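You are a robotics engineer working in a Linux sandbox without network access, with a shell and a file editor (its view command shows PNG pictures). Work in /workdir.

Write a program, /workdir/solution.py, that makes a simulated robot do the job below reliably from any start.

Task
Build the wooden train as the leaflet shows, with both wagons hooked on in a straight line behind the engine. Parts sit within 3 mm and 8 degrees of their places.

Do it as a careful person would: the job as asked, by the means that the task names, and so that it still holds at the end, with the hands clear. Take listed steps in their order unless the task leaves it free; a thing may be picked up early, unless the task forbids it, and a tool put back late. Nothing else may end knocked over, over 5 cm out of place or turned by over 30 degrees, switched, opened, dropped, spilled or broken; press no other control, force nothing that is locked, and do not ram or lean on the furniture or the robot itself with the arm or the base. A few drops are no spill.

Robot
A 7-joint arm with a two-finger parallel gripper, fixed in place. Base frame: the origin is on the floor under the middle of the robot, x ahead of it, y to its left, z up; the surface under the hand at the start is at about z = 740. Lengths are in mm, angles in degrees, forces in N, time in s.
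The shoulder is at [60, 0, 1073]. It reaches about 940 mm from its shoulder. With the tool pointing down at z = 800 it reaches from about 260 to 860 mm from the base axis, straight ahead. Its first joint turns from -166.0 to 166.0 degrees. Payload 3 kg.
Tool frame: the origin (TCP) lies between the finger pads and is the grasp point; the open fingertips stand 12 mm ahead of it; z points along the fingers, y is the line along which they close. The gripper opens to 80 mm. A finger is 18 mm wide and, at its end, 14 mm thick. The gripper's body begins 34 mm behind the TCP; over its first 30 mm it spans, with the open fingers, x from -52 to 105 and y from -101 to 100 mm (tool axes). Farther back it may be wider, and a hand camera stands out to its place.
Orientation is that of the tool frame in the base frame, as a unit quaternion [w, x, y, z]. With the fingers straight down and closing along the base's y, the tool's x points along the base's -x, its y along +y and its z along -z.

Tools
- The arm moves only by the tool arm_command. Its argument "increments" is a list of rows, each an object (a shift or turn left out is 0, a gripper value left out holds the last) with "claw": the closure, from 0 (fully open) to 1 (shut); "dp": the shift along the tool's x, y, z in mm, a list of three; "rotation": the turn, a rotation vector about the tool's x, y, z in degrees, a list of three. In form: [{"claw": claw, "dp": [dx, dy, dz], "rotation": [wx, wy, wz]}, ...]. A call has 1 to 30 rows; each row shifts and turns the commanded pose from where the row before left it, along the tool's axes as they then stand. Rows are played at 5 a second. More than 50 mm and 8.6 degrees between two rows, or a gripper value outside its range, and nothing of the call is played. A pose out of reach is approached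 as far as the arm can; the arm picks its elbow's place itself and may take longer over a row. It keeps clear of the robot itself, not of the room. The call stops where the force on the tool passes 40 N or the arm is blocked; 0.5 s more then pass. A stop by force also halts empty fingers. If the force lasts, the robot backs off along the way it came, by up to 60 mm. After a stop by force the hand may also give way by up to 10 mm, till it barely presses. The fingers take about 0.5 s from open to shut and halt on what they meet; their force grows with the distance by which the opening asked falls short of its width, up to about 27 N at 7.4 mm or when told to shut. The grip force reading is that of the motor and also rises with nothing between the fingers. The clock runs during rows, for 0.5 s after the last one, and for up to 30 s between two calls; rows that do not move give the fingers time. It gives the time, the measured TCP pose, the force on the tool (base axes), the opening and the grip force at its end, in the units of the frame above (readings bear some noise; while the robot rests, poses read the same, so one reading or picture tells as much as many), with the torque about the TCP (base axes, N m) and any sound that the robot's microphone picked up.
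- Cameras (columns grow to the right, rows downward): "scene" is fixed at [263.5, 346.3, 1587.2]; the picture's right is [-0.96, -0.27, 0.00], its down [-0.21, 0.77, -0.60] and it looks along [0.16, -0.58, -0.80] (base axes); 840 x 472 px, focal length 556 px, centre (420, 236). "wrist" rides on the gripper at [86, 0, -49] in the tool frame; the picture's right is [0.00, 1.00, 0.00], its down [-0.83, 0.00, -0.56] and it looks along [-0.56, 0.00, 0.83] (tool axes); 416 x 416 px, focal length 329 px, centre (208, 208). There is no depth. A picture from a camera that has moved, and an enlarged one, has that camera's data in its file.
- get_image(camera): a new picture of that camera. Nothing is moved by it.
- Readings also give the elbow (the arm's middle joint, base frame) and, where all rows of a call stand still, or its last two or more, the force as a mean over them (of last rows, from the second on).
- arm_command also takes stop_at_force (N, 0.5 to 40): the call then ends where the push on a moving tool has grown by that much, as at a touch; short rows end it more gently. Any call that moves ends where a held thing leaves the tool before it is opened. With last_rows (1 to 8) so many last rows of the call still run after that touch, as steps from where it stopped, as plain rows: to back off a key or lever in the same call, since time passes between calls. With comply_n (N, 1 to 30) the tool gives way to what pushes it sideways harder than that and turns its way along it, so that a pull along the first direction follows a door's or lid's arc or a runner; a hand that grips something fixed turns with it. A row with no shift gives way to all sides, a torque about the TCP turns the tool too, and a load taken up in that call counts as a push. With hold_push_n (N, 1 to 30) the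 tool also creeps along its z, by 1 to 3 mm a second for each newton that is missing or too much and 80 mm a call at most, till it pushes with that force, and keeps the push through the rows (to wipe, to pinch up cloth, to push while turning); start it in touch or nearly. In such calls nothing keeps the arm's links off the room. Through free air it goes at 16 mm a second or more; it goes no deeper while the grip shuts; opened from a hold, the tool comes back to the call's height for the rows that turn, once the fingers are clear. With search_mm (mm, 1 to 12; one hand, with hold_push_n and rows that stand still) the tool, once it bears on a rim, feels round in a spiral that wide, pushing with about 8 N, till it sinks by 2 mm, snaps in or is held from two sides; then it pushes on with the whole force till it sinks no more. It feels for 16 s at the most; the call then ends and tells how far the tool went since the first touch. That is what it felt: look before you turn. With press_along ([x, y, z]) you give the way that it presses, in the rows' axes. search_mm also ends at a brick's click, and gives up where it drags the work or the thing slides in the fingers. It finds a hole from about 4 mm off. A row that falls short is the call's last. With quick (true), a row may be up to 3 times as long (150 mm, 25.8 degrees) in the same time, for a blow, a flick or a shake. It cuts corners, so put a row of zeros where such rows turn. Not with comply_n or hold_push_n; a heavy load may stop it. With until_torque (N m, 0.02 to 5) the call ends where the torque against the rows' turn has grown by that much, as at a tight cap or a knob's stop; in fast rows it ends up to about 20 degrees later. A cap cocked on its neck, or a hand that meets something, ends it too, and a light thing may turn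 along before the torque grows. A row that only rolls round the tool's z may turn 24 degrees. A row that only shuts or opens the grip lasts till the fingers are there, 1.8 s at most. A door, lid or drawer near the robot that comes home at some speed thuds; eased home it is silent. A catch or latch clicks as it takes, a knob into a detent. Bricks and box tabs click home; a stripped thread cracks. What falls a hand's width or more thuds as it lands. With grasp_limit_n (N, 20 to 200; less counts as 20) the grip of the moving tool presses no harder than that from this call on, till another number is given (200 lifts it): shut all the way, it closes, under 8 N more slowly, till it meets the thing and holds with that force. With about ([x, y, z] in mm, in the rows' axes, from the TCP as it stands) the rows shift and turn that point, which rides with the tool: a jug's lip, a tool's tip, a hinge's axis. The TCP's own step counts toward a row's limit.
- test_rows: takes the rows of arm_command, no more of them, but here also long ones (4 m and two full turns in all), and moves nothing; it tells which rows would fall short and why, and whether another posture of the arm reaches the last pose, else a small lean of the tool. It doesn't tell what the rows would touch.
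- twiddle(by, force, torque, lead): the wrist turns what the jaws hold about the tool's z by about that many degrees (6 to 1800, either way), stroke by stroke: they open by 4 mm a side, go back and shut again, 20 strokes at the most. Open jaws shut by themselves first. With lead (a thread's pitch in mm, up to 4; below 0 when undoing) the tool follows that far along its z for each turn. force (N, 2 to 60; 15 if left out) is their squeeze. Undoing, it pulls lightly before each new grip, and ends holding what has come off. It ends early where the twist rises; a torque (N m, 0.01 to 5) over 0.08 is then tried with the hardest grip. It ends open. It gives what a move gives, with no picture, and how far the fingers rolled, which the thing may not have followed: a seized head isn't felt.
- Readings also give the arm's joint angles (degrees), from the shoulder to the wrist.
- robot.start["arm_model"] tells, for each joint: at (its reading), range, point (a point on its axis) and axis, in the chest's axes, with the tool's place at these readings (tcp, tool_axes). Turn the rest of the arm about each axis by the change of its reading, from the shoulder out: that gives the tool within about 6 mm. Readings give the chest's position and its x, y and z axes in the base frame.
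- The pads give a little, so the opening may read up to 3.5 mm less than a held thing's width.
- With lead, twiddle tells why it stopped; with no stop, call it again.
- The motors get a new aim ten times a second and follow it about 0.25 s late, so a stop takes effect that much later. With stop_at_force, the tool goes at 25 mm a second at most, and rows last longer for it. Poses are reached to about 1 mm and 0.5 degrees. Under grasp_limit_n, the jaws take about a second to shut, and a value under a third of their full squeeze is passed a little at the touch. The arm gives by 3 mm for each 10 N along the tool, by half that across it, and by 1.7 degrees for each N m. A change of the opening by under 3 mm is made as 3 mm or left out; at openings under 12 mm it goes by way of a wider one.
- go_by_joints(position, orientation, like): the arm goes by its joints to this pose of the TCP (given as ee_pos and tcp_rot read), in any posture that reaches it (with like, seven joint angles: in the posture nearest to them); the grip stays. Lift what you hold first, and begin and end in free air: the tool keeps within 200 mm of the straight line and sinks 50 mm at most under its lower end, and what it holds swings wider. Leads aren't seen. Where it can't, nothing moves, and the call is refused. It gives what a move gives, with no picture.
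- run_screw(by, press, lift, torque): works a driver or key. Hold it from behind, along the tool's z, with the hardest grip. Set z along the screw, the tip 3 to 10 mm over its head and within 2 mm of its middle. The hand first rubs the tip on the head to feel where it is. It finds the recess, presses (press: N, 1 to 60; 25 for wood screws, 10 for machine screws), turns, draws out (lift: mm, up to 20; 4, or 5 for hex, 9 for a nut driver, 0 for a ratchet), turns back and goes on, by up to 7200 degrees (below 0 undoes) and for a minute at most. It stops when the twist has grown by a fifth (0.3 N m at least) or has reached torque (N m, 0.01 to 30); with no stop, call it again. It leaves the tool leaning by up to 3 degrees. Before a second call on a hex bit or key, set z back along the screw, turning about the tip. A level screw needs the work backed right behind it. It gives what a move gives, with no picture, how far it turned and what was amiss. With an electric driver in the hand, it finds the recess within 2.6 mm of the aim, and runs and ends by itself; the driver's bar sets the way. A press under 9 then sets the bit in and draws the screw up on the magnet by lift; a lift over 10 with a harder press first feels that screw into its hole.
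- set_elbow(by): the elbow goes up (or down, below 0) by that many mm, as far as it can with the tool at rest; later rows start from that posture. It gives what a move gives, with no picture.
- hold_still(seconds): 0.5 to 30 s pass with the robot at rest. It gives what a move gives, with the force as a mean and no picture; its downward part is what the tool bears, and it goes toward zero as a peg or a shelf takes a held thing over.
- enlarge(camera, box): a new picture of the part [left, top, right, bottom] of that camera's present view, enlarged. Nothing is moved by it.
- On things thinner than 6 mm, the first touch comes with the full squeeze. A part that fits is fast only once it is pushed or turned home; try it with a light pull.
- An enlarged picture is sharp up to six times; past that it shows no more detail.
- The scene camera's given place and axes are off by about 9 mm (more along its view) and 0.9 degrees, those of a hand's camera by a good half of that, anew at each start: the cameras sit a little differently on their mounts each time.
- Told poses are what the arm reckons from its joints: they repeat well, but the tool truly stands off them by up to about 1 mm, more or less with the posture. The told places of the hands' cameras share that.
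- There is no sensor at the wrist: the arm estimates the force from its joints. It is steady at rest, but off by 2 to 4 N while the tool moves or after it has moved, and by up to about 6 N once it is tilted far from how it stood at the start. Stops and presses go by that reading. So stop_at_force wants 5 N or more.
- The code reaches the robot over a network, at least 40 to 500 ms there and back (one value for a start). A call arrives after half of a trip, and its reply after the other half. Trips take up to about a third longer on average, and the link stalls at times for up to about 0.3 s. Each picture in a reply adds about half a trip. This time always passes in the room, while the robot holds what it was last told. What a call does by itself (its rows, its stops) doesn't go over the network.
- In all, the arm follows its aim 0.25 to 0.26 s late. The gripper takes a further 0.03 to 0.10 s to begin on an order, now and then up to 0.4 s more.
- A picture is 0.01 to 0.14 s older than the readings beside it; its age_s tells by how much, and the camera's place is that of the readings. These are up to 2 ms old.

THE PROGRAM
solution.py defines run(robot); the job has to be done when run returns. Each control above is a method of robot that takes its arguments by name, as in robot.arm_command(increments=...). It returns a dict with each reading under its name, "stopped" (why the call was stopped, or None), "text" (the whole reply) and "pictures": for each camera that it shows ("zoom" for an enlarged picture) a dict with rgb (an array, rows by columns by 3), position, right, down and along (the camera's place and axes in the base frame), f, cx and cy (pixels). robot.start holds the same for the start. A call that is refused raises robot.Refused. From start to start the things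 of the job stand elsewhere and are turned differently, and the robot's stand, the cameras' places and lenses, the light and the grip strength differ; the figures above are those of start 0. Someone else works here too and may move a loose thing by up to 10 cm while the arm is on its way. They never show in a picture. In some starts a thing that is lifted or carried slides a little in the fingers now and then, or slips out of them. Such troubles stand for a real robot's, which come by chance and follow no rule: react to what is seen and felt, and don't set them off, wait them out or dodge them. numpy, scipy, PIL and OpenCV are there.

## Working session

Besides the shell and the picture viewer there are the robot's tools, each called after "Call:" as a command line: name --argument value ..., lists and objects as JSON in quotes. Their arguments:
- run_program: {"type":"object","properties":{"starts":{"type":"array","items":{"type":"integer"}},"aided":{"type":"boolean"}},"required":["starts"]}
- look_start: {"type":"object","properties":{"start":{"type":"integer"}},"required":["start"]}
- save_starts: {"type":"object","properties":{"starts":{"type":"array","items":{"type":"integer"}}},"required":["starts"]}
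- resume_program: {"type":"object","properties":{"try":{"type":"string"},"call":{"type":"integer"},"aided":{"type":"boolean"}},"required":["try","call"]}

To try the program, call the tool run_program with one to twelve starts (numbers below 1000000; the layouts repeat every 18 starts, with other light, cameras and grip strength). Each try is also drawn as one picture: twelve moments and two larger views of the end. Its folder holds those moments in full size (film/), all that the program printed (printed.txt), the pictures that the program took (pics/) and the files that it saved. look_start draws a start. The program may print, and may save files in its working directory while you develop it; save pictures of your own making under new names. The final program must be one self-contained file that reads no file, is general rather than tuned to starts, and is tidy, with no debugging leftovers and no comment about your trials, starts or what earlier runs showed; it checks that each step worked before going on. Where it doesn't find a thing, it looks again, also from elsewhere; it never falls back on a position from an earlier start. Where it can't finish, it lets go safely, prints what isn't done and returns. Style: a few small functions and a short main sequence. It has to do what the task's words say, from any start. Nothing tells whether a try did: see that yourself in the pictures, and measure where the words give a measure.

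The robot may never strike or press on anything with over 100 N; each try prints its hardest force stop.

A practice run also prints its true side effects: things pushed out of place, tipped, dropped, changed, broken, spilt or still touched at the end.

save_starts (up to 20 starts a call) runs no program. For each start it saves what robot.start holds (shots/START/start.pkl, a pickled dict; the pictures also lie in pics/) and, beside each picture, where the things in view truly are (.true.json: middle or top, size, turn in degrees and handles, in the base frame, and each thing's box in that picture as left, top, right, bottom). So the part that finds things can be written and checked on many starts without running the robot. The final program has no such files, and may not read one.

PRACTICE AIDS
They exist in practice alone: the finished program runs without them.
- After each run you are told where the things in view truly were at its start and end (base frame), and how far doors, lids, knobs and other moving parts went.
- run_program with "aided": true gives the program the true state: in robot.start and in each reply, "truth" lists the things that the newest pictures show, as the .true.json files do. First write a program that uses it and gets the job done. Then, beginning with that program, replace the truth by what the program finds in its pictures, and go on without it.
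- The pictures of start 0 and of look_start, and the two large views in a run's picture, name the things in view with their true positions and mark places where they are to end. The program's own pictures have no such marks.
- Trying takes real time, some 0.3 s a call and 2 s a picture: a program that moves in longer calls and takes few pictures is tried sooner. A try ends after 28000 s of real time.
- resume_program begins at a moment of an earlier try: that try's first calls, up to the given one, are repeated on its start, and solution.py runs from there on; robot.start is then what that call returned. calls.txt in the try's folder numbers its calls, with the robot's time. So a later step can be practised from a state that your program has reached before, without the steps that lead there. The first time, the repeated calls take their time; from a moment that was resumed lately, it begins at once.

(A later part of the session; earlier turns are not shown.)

View /workdir/dev/l0.png

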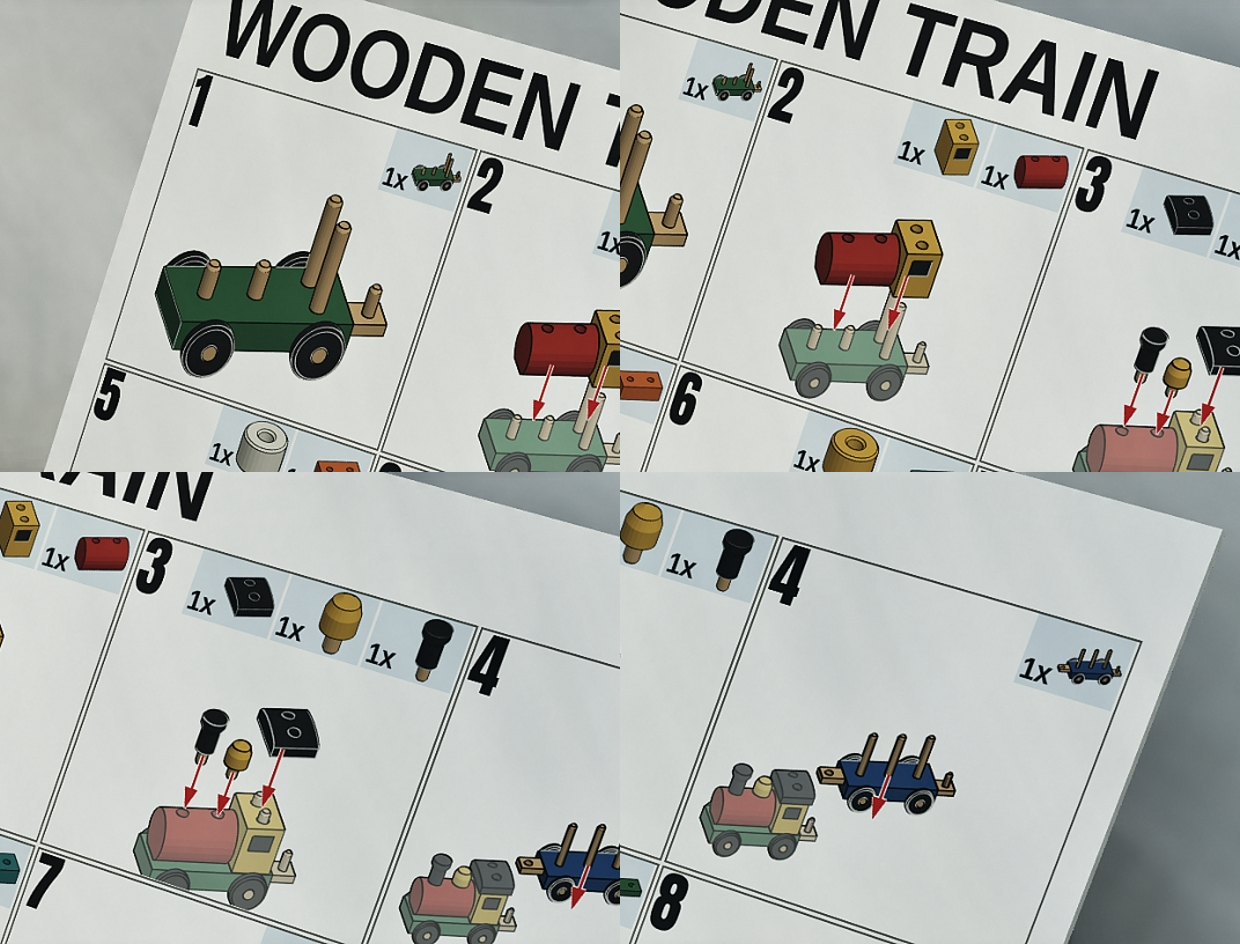

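View /workdir/dev/l1.png

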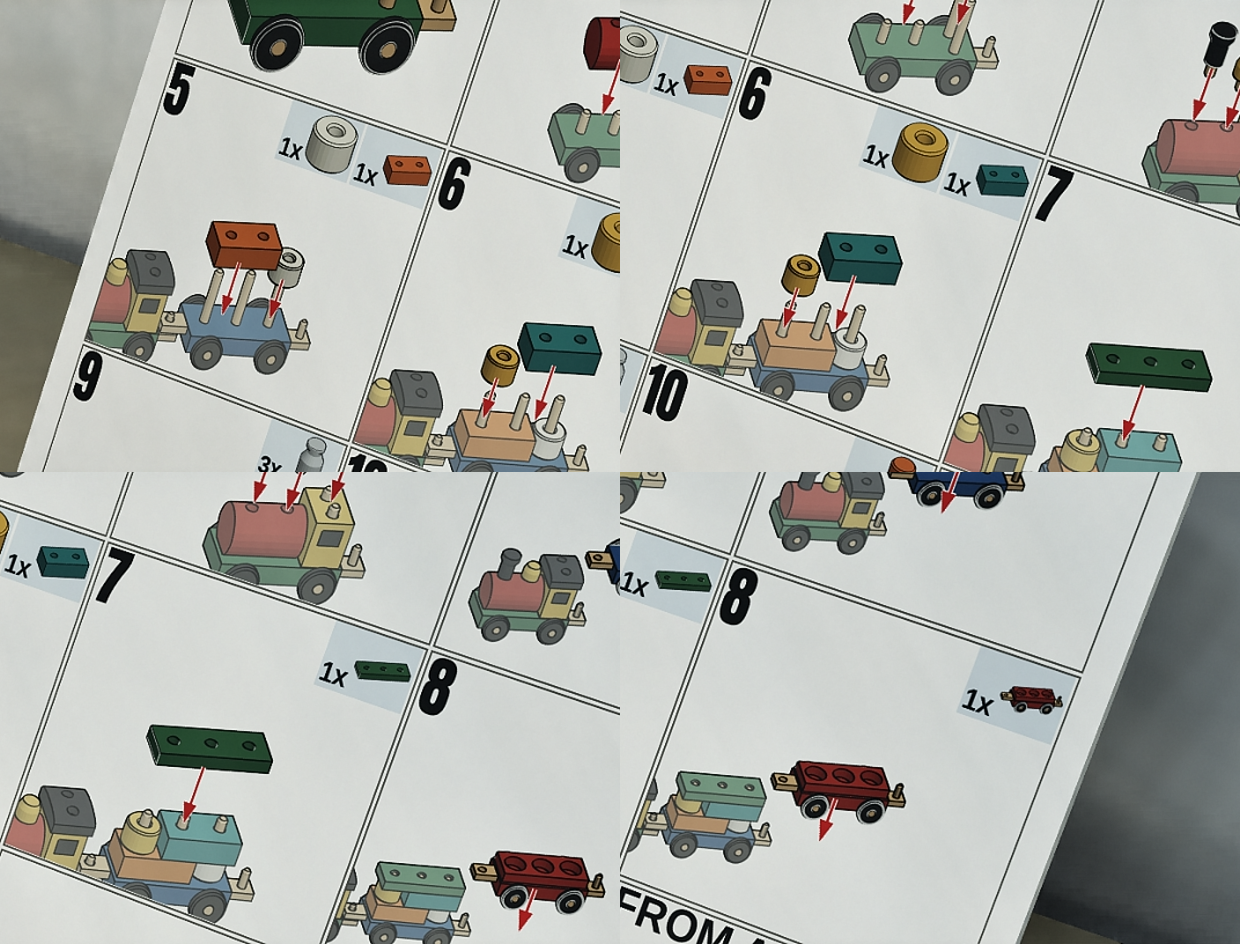

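View /workdir/dev/l2.png

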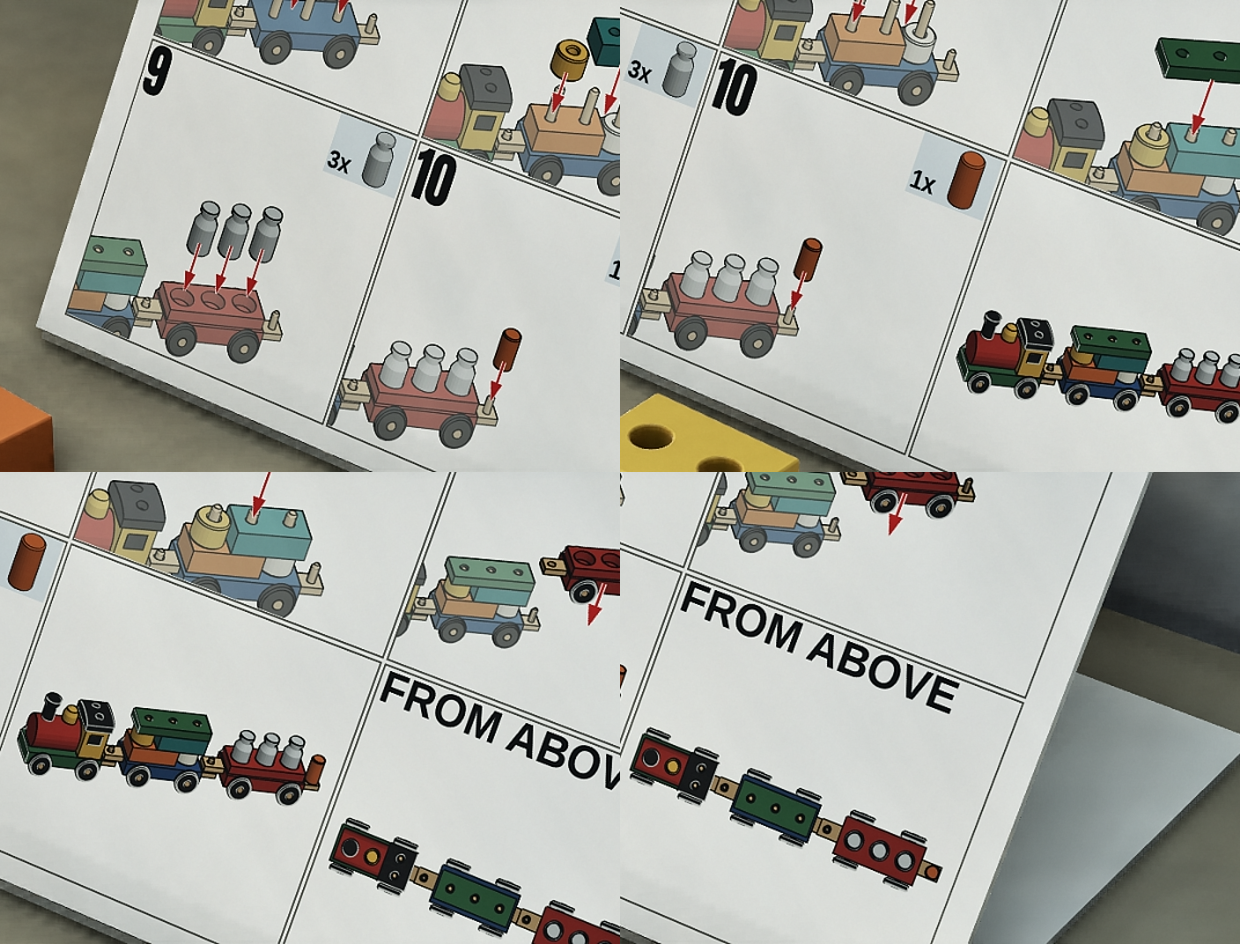

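View /workdir/dev/l3.png

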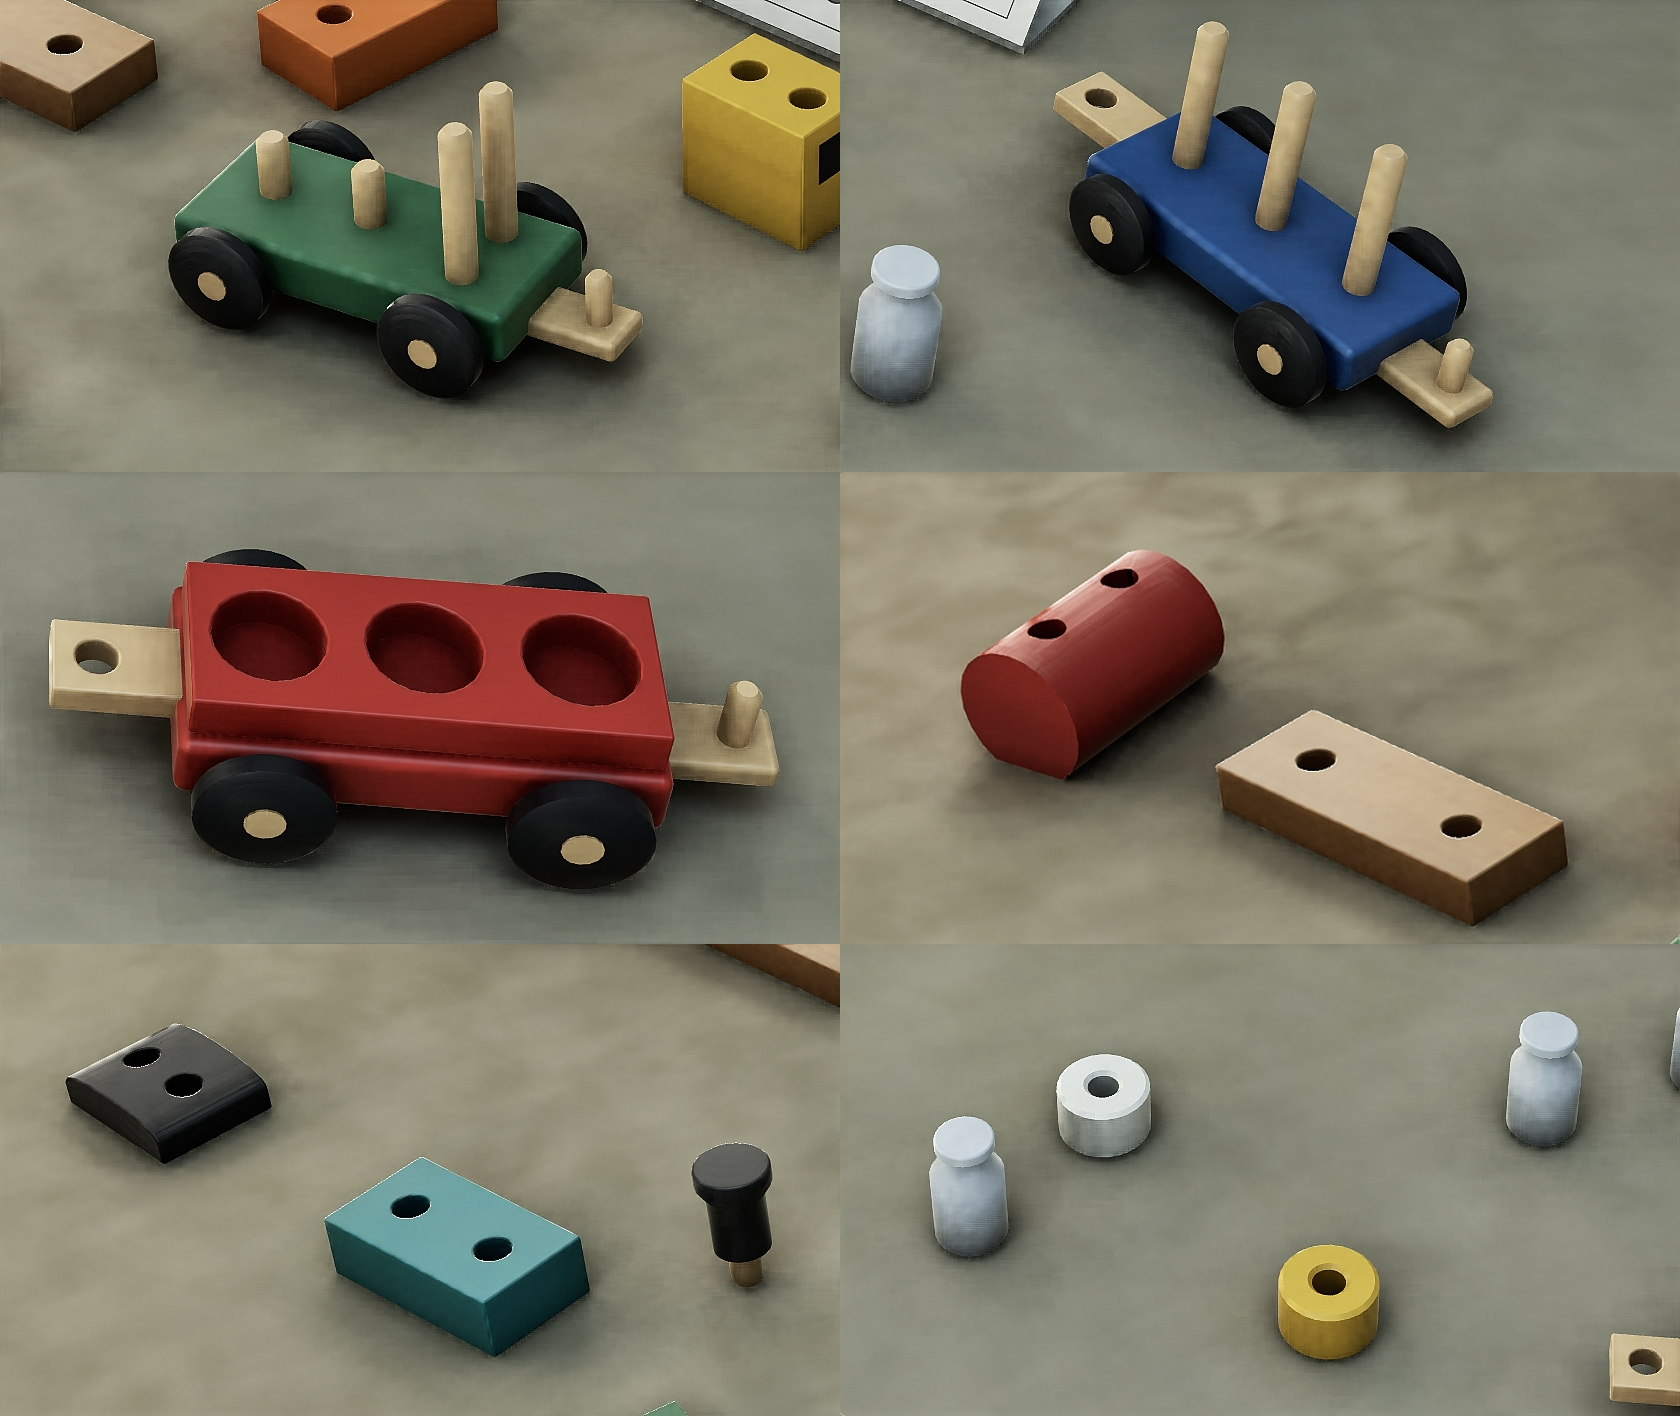

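View /workdir/runs/002_start1/film.png

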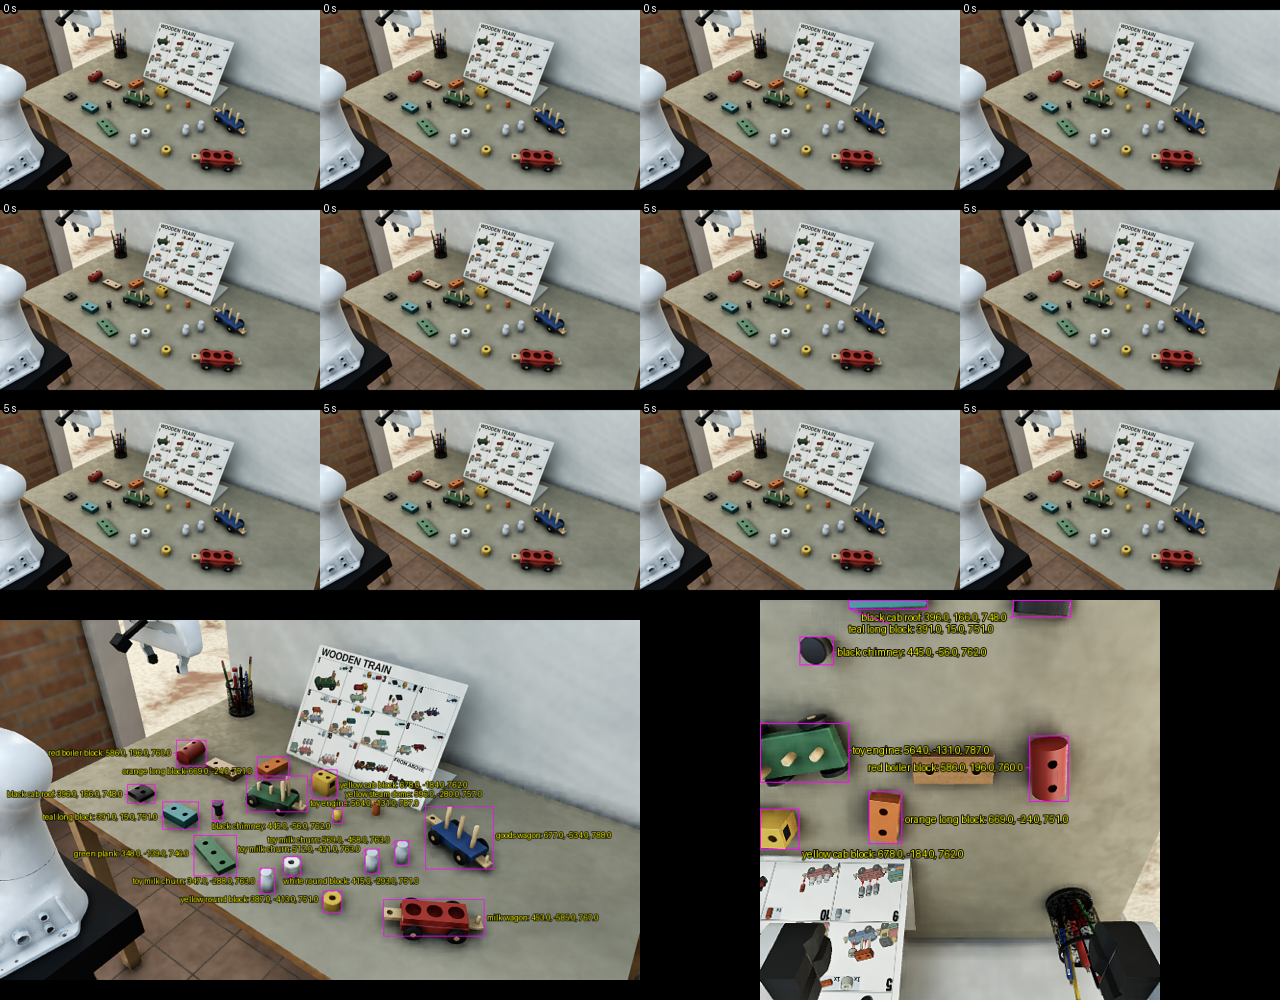

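```bash
cd /workdir
cat > solution.py <<'EOF'
import numpy as np, pickle, time
from scipy.spatial.transform import Rotation as Rot
def pose(r):
    q=r['tcp_rot']; return np.array(r['ee_pos'],float), Rot.from_quat([q[1],q[2],q[3],q[0]])
def down(yaw,tilt=0): return Rot.from_euler('z',yaw,degrees=True)*Rot.from_euler('y',180+tilt,degrees=True)
class A:
    def __init__(s,robot): s.robot=robot; s.r=robot.start; s.p,s.R=pose(s.r)
    def go(s,p,R,claw=None,step=45,**kw):
        p=np.array(p,float); rv=(s.R.inv()*R).as_rotvec(degrees=True)
        n=int(max(1,np.ceil(np.linalg.norm(p-s.p)/step),np.ceil(np.linalg.norm(rv)/8.4)))
        rows=[]; Rc=s.R
        for i in range(n):
            row={'dp':Rc.inv().apply((p-s.p)/n).tolist(),'rotation':(rv/n).tolist()}
            if claw is not None: row['claw']=claw
            rows.append(row); Rc=Rc*Rot.from_rotvec(rv/n,degrees=True)
        t=time.time()
        s.r=s.robot.arm_command(increments=rows,**kw); s.p,s.R=p,R
        pm,Rm=pose(s.r)
        print(n,'t',s.r['t'],'err',(pm-p).round(2),(R.inv()*Rm).as_rotvec(degrees=True).round(2),s.r['force'],s.r['grip_width'],s.r['stopped'],list(s.r.get('pictures',{})),round(time.time()-t,2),s.r['joint angles'])
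def proj(c,P):
    d=np.array(P)-c['position']; z=d@c['along']; return c['cx']+c['f']*(d@c['right'])/z, c['cy']+c['f']*(d@c['down'])/z, z
def run(robot):
    a=A(robot); sc=robot.start['pictures']['scene']
    a.go([450,-250,950],down(0)); print(a.r['text']); print(a.r.keys())
    a.go([450,-250,950],down(0))
    a.go([450,-250,950],down(0))
    a.go([450.5,-250,950],down(0))
    a.go([451,-250,950],down(0))
    a.go([451,-250.5,950],down(0))
    a.go([451,-251,950],down(0))
    a.go([451,-251,930],down(0))
    t=time.time(); r=robot.get_image(camera='wrist'); print(time.time()-t, r.keys(), r['text'])
    t=time.time(); r=robot.enlarge(camera='wrist',box=[0,208,208,416]); print(time.time()-t, r['pictures']['zoom']['rgb'].shape, r['text'])
    t=time.time(); r=robot.enlarge(camera='wrist',box=[0,0,416,416]) ; print(time.time()-t, r['pictures']['zoom']['rgb'].shape, r['text'])
    d=np.array([450,-250,930])-sc['position']; az=np.degrees(np.arctan2(d[1],d[0]))
    for yaw,tilt,claw in [(az-90,0,0),(az-90,0,1),(az,0,0),(az-180,0,0.5),(az-180,-50,0)]:
        if tilt: a.go([450,-250,930],down(az-180))
        a.go([450,-250,930],down(yaw,tilt),claw=claw)
        u,v,z=proj(sc,[450,-250,980]); h=sc['f']*100/z
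        robot.enlarge(camera='scene',box=[int(u-1.7*h),int(v-h),int(u+1.7*h),int(v+h)])
        robot.get_image(camera='wrist')
        print(a.r['ee_pos'],a.r['tcp_rot'])
EOF
```

```text
(no output)
```

Call:
run_program --starts '[4]'

```text
start 4: the program ran to its end; ended at 22 s after 27 calls; force stops 0; side effects: none; picture: runs/003_start4/film.png
truly, at the start (base frame, mm): toy engine middle [546.0, -157.0, 787.0], turned -89.0 degrees; red boiler block middle [407.0, -57.0, 760.0], turned 87.0 degrees; black chimney middle [692.0, -136.0, 762.0], turned -150.0 degrees; yellow steam dome middle [411.0, -144.0, 757.0], turned 105.0 degrees; yellow cab block middle [624.0, -167.0, 762.0], turned -30.0 degrees; black cab roof middle [499.0, -2.0, 748.0], turned -90.0 degrees; goods wagon middle [583.0, -577.0, 788.0], turned -90.0 degrees; orange long block middle [478.0, -248.0, 751.0], turned 83.0 degrees; white round block middle [748.0, -556.0, 751.0], turned -36.0 degrees; teal long block middle [629.0, -349.0, 751.0], turned 4.0 degrees; yellow round block middle [649.0, -260.0, 751.0], turned -146.0 degrees; green plank middle [336.0, 99.0, 746.0], turned 77.0 degrees; milk wagon middle [482.0, -575.0, 767.0], turned -72.0 degrees; toy milk churn middle [422.0, -284.0, 763.0], turned -169.0 degrees; toy milk churn middle [448.0, -439.0, 763.0], turned -94.0 degrees; toy milk churn middle [508.0, -325.0, 763.0], turned -49.0 degrees
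truly, at the end (base frame, mm): toy engine middle [546.0, -157.0, 787.0], turned -89.0 degrees; red boiler block middle [407.0, -57.0, 760.0], turned 87.0 degrees; black chimney middle [692.0, -136.0, 762.0], turned -150.0 degrees; yellow steam dome middle [411.0, -144.0, 757.0], turned 105.0 degrees; yellow cab block middle [624.0, -167.0, 762.0], turned -30.0 degrees; black cab roof middle [499.0, -2.0, 748.0], turned -90.0 degrees; goods wagon middle [583.0, -577.0, 788.0], turned -90.0 degrees; orange long block middle [478.0, -248.0, 751.0], turned 83.0 degrees; white round block middle [748.0, -556.0, 751.0], turned -36.0 degrees; teal long block middle [629.0, -349.0, 751.0], turned 4.0 degrees; yellow round block middle [649.0, -260.0, 751.0], turned -146.0 degrees; green plank middle [336.0, 99.0, 746.0], turned 77.0 degrees; milk wagon middle [482.0, -575.0, 767.0], turned -72.0 degrees; toy milk churn middle [422.0, -284.0, 763.0], turned -169.0 degrees; toy milk churn middle [448.0, -439.0, 763.0], turned -94.0 degrees; toy milk churn middle [508.0, -325.0, 763.0], turned -49.0 degrees
0, 1073.1]
chest axes: [[1.0, -0.0001, -0.0003], [0.0001, 1.0, 0.0], [0.0003, 0.0, 1.0]]
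dict_keys(['stopped', 'text', 't', 'ee_pos', 'tcp_rot', 'force', 'ft_torque', 'grip_width', 'grip_force', 'joint angles', 'elbow', "joints allow a turn about the tool's z of", 'chest position', 'chest axes', 'pictures'])
1 t 1.8 err [-0.1  0.3  0.3] [-0.    0.   -0.11] [-0.9, 0.7, 1.0] 79.9 None [] 0.46 [35.2, -10.0, -68.4, 142.6, -14.0, 41.9, -22.4]
1 t 2.6 err [-0.1  0.3  0.3] [-0.    0.   -0.11] [-1.0, 0.8, 1.1] 79.9 None [] 0.46 [35.2, -10.0, -68.4, 142.6, -14.0, 41.9, -22.4]
1 t 3.4 err [ 0.5 -0.1  0.7] [0. 0. 0.] [1.1, 0.7, 0.5] 79.9 None [] 0.46 [35.5, -9.7, -68.6, 142.4, -13.6, 41.9, -22.7]
1 t 4.2 err [-0.1 -0.1  0.7] [-0.    0.   -0.11] [1.0, 0.7, 0.4] 79.9 None [] 0.47 [35.5, -9.7, -68.6, 142.5, -13.6, 41.9, -22.7]
1 t 5.0 err [-0.1  0.4  0.7] [-0.    0.   -0.11] [1.0, 0.6, 0.4] 79.9 None [] 0.45 [35.5, -9.7, -68.6, 142.5, -13.6, 41.9, -22.7]
1 t 5.8 err [ 0.2 -0.1  0.6] [-0.    0.   -0.11] [0.7, -0.9, 0.2] 79.9 None [] 0.47 [35.6, -9.5, -68.8, 142.3, -13.4, 41.9, -23.0]
1 t 6.7 err [-0.1  0.4 -0.1] [-0.    0.   -0.11] [-1.0, 0.4, 1.3] 79.9 None [] 0.76 [39.8, -3.5, -72.9, 143.4, -5.5, 37.8, -28.7]
0.4470939636230469 dict_keys(['stopped', 'text', 'taken', 'pictures']) taken
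0.4317624568939209 (416, 416, 3) 2.00 times; it has an f, cx and cy of its own
0.46372032165527344 (416, 416, 3) 1.00 times; it has an f, cx and cy of its own
3 t 8.3 err [ 0.   0.  -0.1] [ 0.09 -0.14  0.32] [-0.7, 0.4, -0.2] 79.9 None [] 0.7 [36.0, -3.6, -69.1, 143.7, -5.6, 37.6, -4.4]
[450.0, -250.0, 929.9] [0.001, 0.209, 0.978, -0.001]
1 t 9.9 err [-0.1  0.  -0.1] [-0.02 -0.11  0.21] [-0.8, 0.5, -0.1] 0.0 None [] 0.77 [36.1, -3.6, -69.1, 143.7, -5.6, 37.6, -4.6]
[449.9, -250.0, 929.9] [0.001, 0.208, 0.978, 0.0]
11 t 12.9 err [ 0.  -0.3  0. ] [-0.06  0.1  -0.14] [-0.6, 0.0, 1.7] 79.9 None [] 1.63 [51.3, -11.8, -85.2, 143.0, -18.8, 39.5, -85.3]
[450.0, -250.3, 930.0] [-0.001, -0.547, 0.837, 0.0]
22 t 18.6 err [0.3 1.7 0.3] [-0.1  -0.06 18.91] [-0.9, -0.6, 0.9] 40.0 None [] 3.3 [62.8, -98.7, -78.7, 136.5, -88.0, 104.1, -208.6]
[450.3, -248.3, 930.3] [0.001, 0.916, 0.401, 0.0]
1 t 19.7 err [0.3 1.8 0.4] [-0.1  -0.06 19.01] [-0.9, -0.8, 1.0] 40.0 None [] 0.54 [62.8, -98.7, -78.7, 136.5, -88.0, 104.1, -208.6]
6 t 21.6 err [0.4 1.2 0.5] [14.36 -0.1  12.25] [-1.0, -0.3, 0.1] 79.9 None [] 1.15 [89.6, -66.1, -91.4, 125.6, -84.8, 123.6, -197.4]
[450.4, -248.8, 930.5] [0.171, 0.83, 0.363, -0.387]
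```

```bash
cd /workdir; head -22 runs/003_start4/printed.txt; ls runs/003_start4/pics/*.png | tr '\n' ' '; python3 -c "
import cv2,glob,numpy as np
f=sorted(glob.glob('runs/003_start4/pics/*.png'))
z=[cv2.imread(x) for x in f if 'zoom' in x]
z=[i for i in z if i.shape[1]==840]
cv2.imwrite('dev/a.png',np.vstack([np.hstack(z[0:2]),np.hstack(z[2:4])]))
w=[cv2.imread(x) for x in f[2:]]
w=[i for i in w if i.shape[1]==416]
cv2.imwrite('dev/b.png',np.vstack([np.hstack(w[0:4]),np.hstack(w[4:8])]))
"
```

```text
2 t 1.0 err [ 0.7 -0.2  0.4] [-0.11  0.23  0.  ] [0.5, -0.2, 2.2] 79.9 None [] 0.63 [35.5, -9.7, -68.7, 142.4, -13.5, 42.1, -22.8]
t: 1.0
ee_pos: [450.7, -250.2, 950.4]
tcp_rot: [-0.002, 0.0, 1.0, 0.001]
force: [0.5, -0.2, 2.2]
ft_torque: [-0.23, 0.08, 0.0]
grip_width: 79.9
grip_force: 0.1
joint angles: [35.5, -9.7, -68.7, 142.4, -13.5, 42.1, -22.8]
elbow: [84.9, -76.0, 1390.2]
joints allow a turn about the tool's z of: [140.0, -220.0]
chest position: [0.1, -0.0, 1073.1]
chest axes: [[1.0, -0.0001, -0.0003], [0.0001, 1.0, 0.0], [0.0003, 0.0, 1.0]]
dict_keys(['stopped', 'text', 't', 'ee_pos', 'tcp_rot', 'force', 'ft_torque', 'grip_width', 'grip_force', 'joint angles', 'elbow', "joints allow a turn about the tool's z of", 'chest position', 'chest axes', 'pictures'])
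1 t 1.8 err [-0.1  0.3  0.3] [-0.    0.   -0.11] [-0.9, 0.7, 1.0] 79.9 None [] 0.46 [35.2, -10.0, -68.4, 142.6, -14.0, 41.9, -22.4]
1 t 2.6 err [-0.1  0.3  0.3] [-0.    0.   -0.11] [-1.0, 0.8, 1.1] 79.9 None [] 0.46 [35.2, -10.0, -68.4, 142.6, -14.0, 41.9, -22.4]
1 t 3.4 err [ 0.5 -0.1  0.7] [0. 0. 0.] [1.1, 0.7, 0.5] 79.9 None [] 0.46 [35.5, -9.7, -68.6, 142.4, -13.6, 41.9, -22.7]
1 t 4.2 err [-0.1 -0.1  0.7] [-0.    0.   -0.11] [1.0, 0.7, 0.4] 79.9 None [] 0.47 [35.5, -9.7, -68.6, 142.5, -13.6, 41.9, -22.7]
1 t 5.0 err [-0.1  0.4  0.7] [-0.    0.   -0.11] [1.0, 0.6, 0.4] 79.9 None [] 0.45 [35.5, -9.7, -68.6, 142.5, -13.6, 41.9, -22.7]
1 t 5.8 err [ 0.2 -0.1  0.6] [-0.    0.   -0.11] [0.7, -0.9, 0.2] 79.9 None [] 0.47 [35.6, -9.5, -68.8, 142.3, -13.4, 41.9, -23.0]
1 t 6.7 err [-0.1  0.4 -0.1] [-0.    0.   -0.11] [-1.0, 0.4, 1.3] 79.9 None [] 0.76 [39.8, -3.5, -72.9, 143.4, -5.5, 37.8, -28.7]
0.4470939636230469 dict_keys(['stopped', 'text', 'taken', 'pictures']) taken
runs/003_start4/pics/000_scene.png runs/003_start4/pics/000_wrist.png runs/003_start4/pics/010_wrist.png runs/003_start4/pics/011_zoom.png runs/003_start4/pics/012_zoom.png runs/003_start4/pics/014_zoom.png runs/003_start4/pics/015_wrist.png runs/003_start4/pics/017_zoom.png runs/003_start4/pics/018_wrist.png runs/003_start4/pics/021_zoom.png runs/003_start4/pics/022_wrist.png runs/003_start4/pics/025_zoom.png runs/003_start4/pics/026_wrist.png runs/003_start4/pics/029_zoom.png runs/003_start4/pics/030_wrist.png 
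```

View /workdir/dev/a.png

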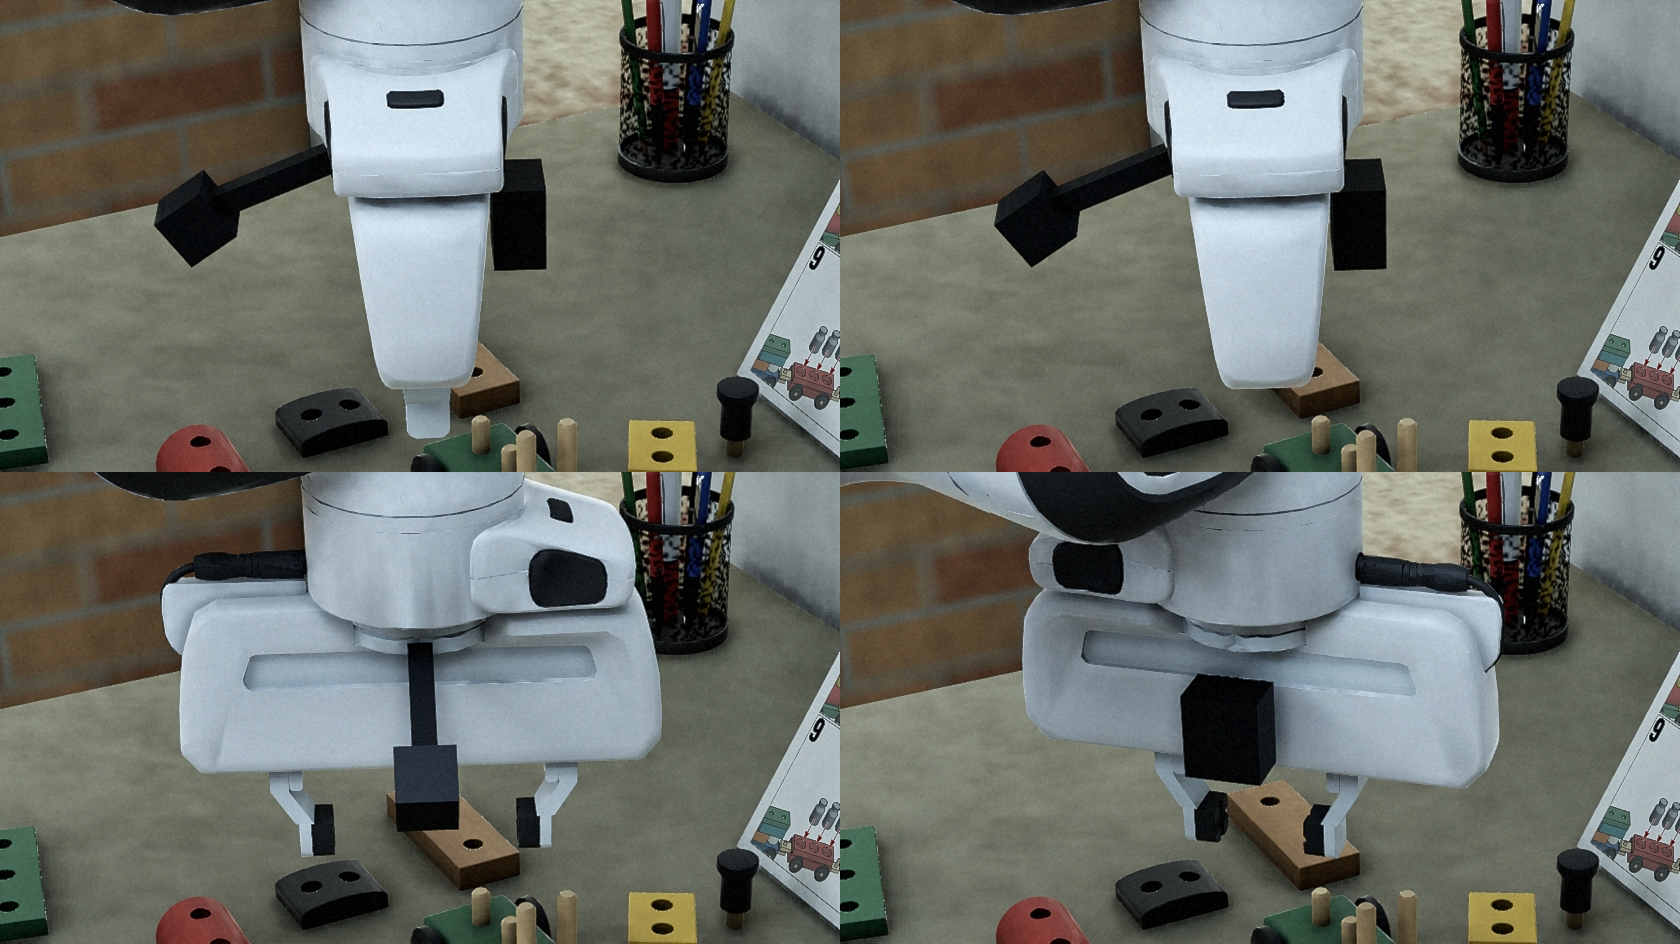

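View /workdir/dev/b.png

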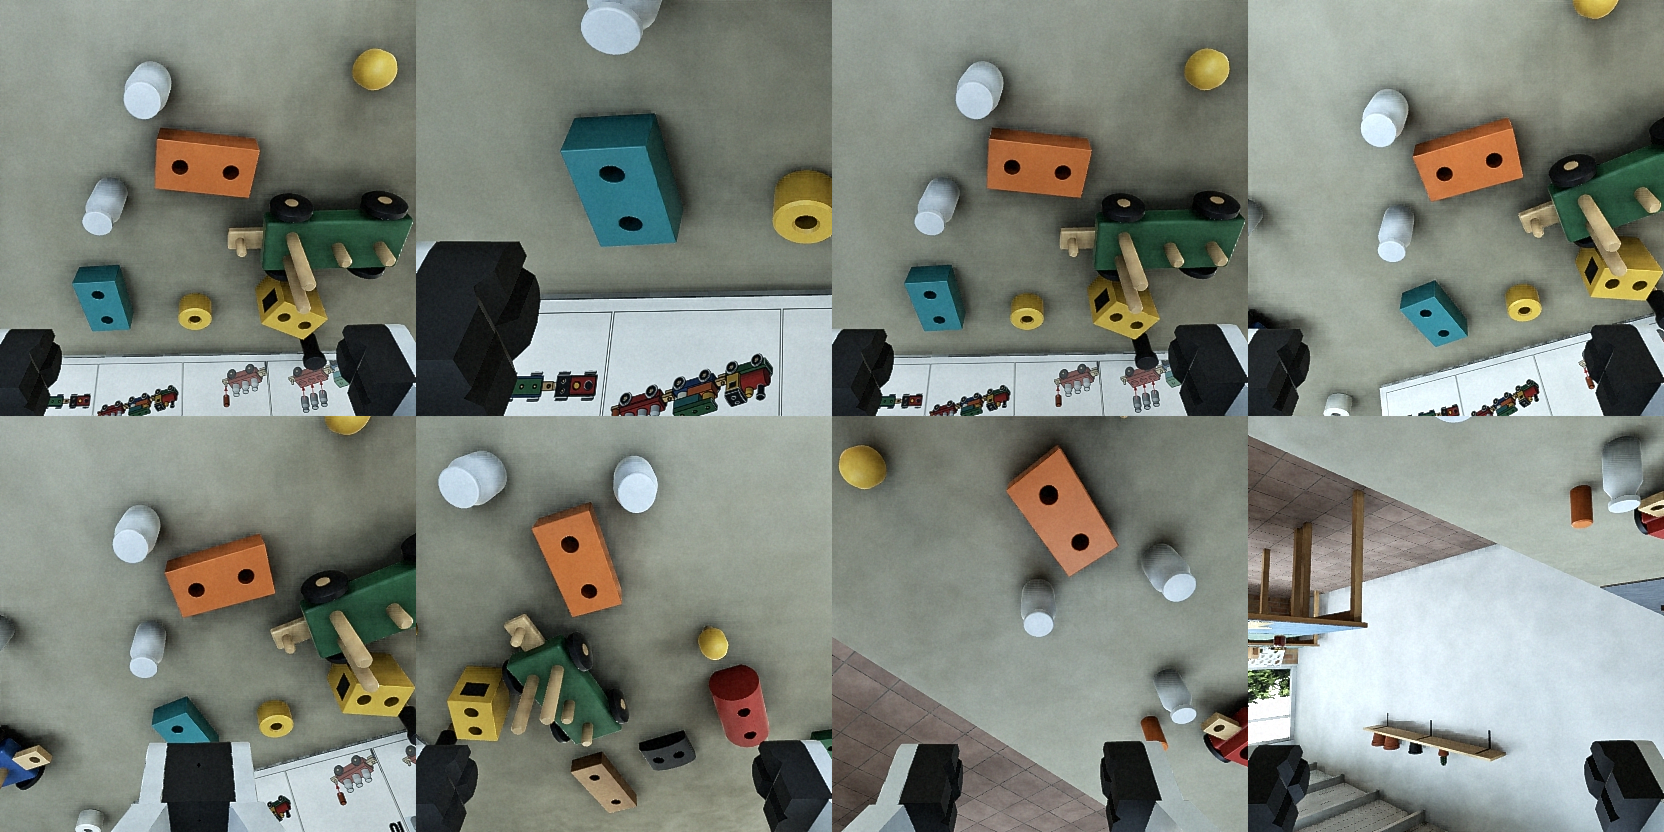

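```bash
cd /workdir; cat > dev/lay.py <<'EOF'
import json,numpy as np,cv2,pickle
col={'toy engine':(40,120,40),'red boiler block':(40,40,200),'black chimney':(0,0,0),'yellow steam dome':(0,200,230),'yellow cab block':(0,200,230),'black cab roof':(0,0,0),'goods wagon':(200,80,20),'orange long block':(20,120,240),'white round block':(255,255,255),'teal long block':(150,150,20),'yellow round block':(0,200,230),'green plank':(60,160,60),'milk wagon':(40,40,200),'toy milk churn':(230,210,200)}
tiles=[]
for i in range(18):
    T=json.load(open(f'shots/{i}/pics/000_scene.true.json'))['things']
    s=pickle.load(open(f'shots/{i}/start.pkl','rb')); c=s['pictures']['scene']
    S=0.36;W,H=int(1400*S),int(900*S)
    u,v=np.meshgrid(np.arange(W),np.arange(H))
    P=np.stack([1050-v/S,550-u/S,np.full(u.shape,740.)],-1)-c['position']
    z=P@c['along']; im=cv2.remap(c['rgb'][...,::-1],(c['cx']+c['f']*(P@c['right'])/z).astype('f4'),(c['cy']+c['f']*(P@c['down'])/z).astype('f4'),1)
    px=lambda x,y:(int((550-y)*S),int((1050-x)*S))
    cv2.circle(im,px(60,0),int(780*S),(0,0,255),1)
    far=[]
    for t in T:
        x,y,_=t['centre']; r=np.hypot(x-60,y)
        if r>760: far.append((t['name'],int(r),int((t['yaw']-np.degrees(np.arctan2(y,x-60))+90)%180-90)))
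        if r<270: far.append((t['name'],int(r)))
        if t['name']=='toy engine':
            a=np.radians(t['yaw']); d=np.array([np.cos(a),np.sin(a)]); n=np.array([-d[1],d[0]])
            q=[np.array([x,y])+d*l+n*w for l,w in[(-72,36),(400,36),(400,-36),(-72,-36)]]
            cv2.polylines(im,[np.array([px(*p) for p in q])],True,(255,0,255),1)
            e=np.array([x,y])+d*378; far.append(('tail',int(np.hypot(e[0]-60,e[1]))))
    print(i,round(s['pictures']['wrist']['f']),T[1]['foot_top_z'],sum(sum(t['size']) for t in T),far)
    cv2.putText(im,str(i),(5,25),0,0.9,(0,255,255),2); tiles.append(im)
for k in range(2): cv2.imwrite(f'dev/lay{k}.png',np.vstack([np.hstack(tiles[k*9+j*3:k*9+j*3+3]) for j in range(3)]))
EOF
python3 dev/lay.py
```

```text
0 329 [740.0, 780.0] 2298.0 [('tail', 572), ('goods wagon', 828, -65)]
1 329 [740.0, 780.0] 2298.0 [('tail', 760), ('goods wagon', 815, -69)]
2 329 [740.0, 780.0] 2298.0 [('tail', 649), ('goods wagon', 820, -57)]
3 329 [740.0, 780.0] 2298.0 [('tail', 771), ('goods wagon', 773, -54), ('yellow round block', 774, 19)]
4 329 [740.0, 780.0] 2298.0 [('tail', 727), ('goods wagon', 778, -42), ('white round block', 884, 2)]
5 329 [740.0, 780.0] 2298.0 [('tail', 618), ('toy milk churn', 205)]
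6 329 [740.0, 780.0] 2298.0 [('tail', 712), ('red boiler block', 859, -2)]
7 329 [740.0, 780.0] 2298.0 [('tail', 787), ('yellow steam dome', 771, 61), ('goods wagon', 866, -61)]
8 329 [740.0, 780.0] 2298.0 [('tail', 669)]
9 329 [740.0, 780.0] 2298.0 [('tail', 604), ('black chimney', 772, 13), ('goods wagon', 782, -54)]
10 329 [740.0, 780.0] 2298.0 [('tail', 742), ('goods wagon', 820, -60), ('green plank', 267)]
11 329 [740.0, 780.0] 2298.0 [('tail', 731), ('black chimney', 261), ('goods wagon', 824, -48)]
12 329 [740.0, 780.0] 2298.0 [('tail', 554), ('black chimney', 784, 78), ('yellow cab block', 836, -70), ('goods wagon', 790, 83)]
13 329 [740.0, 780.0] 2298.0 [('tail', 786), ('goods wagon', 823, -58)]
14 329 [740.0, 780.0] 2298.0 [('tail', 714)]
15 329 [740.0, 780.0] 2298.0 [('tail', 713)]
16 329 [740.0, 780.0] 2298.0 [('tail', 643), ('goods wagon', 819, -11)]
17 329 [740.0, 780.0] 2298.0 [('tail', 677), ('red boiler block', 801, -25), ('goods wagon', 869, -62), ('toy milk churn', 762, 23)]
```

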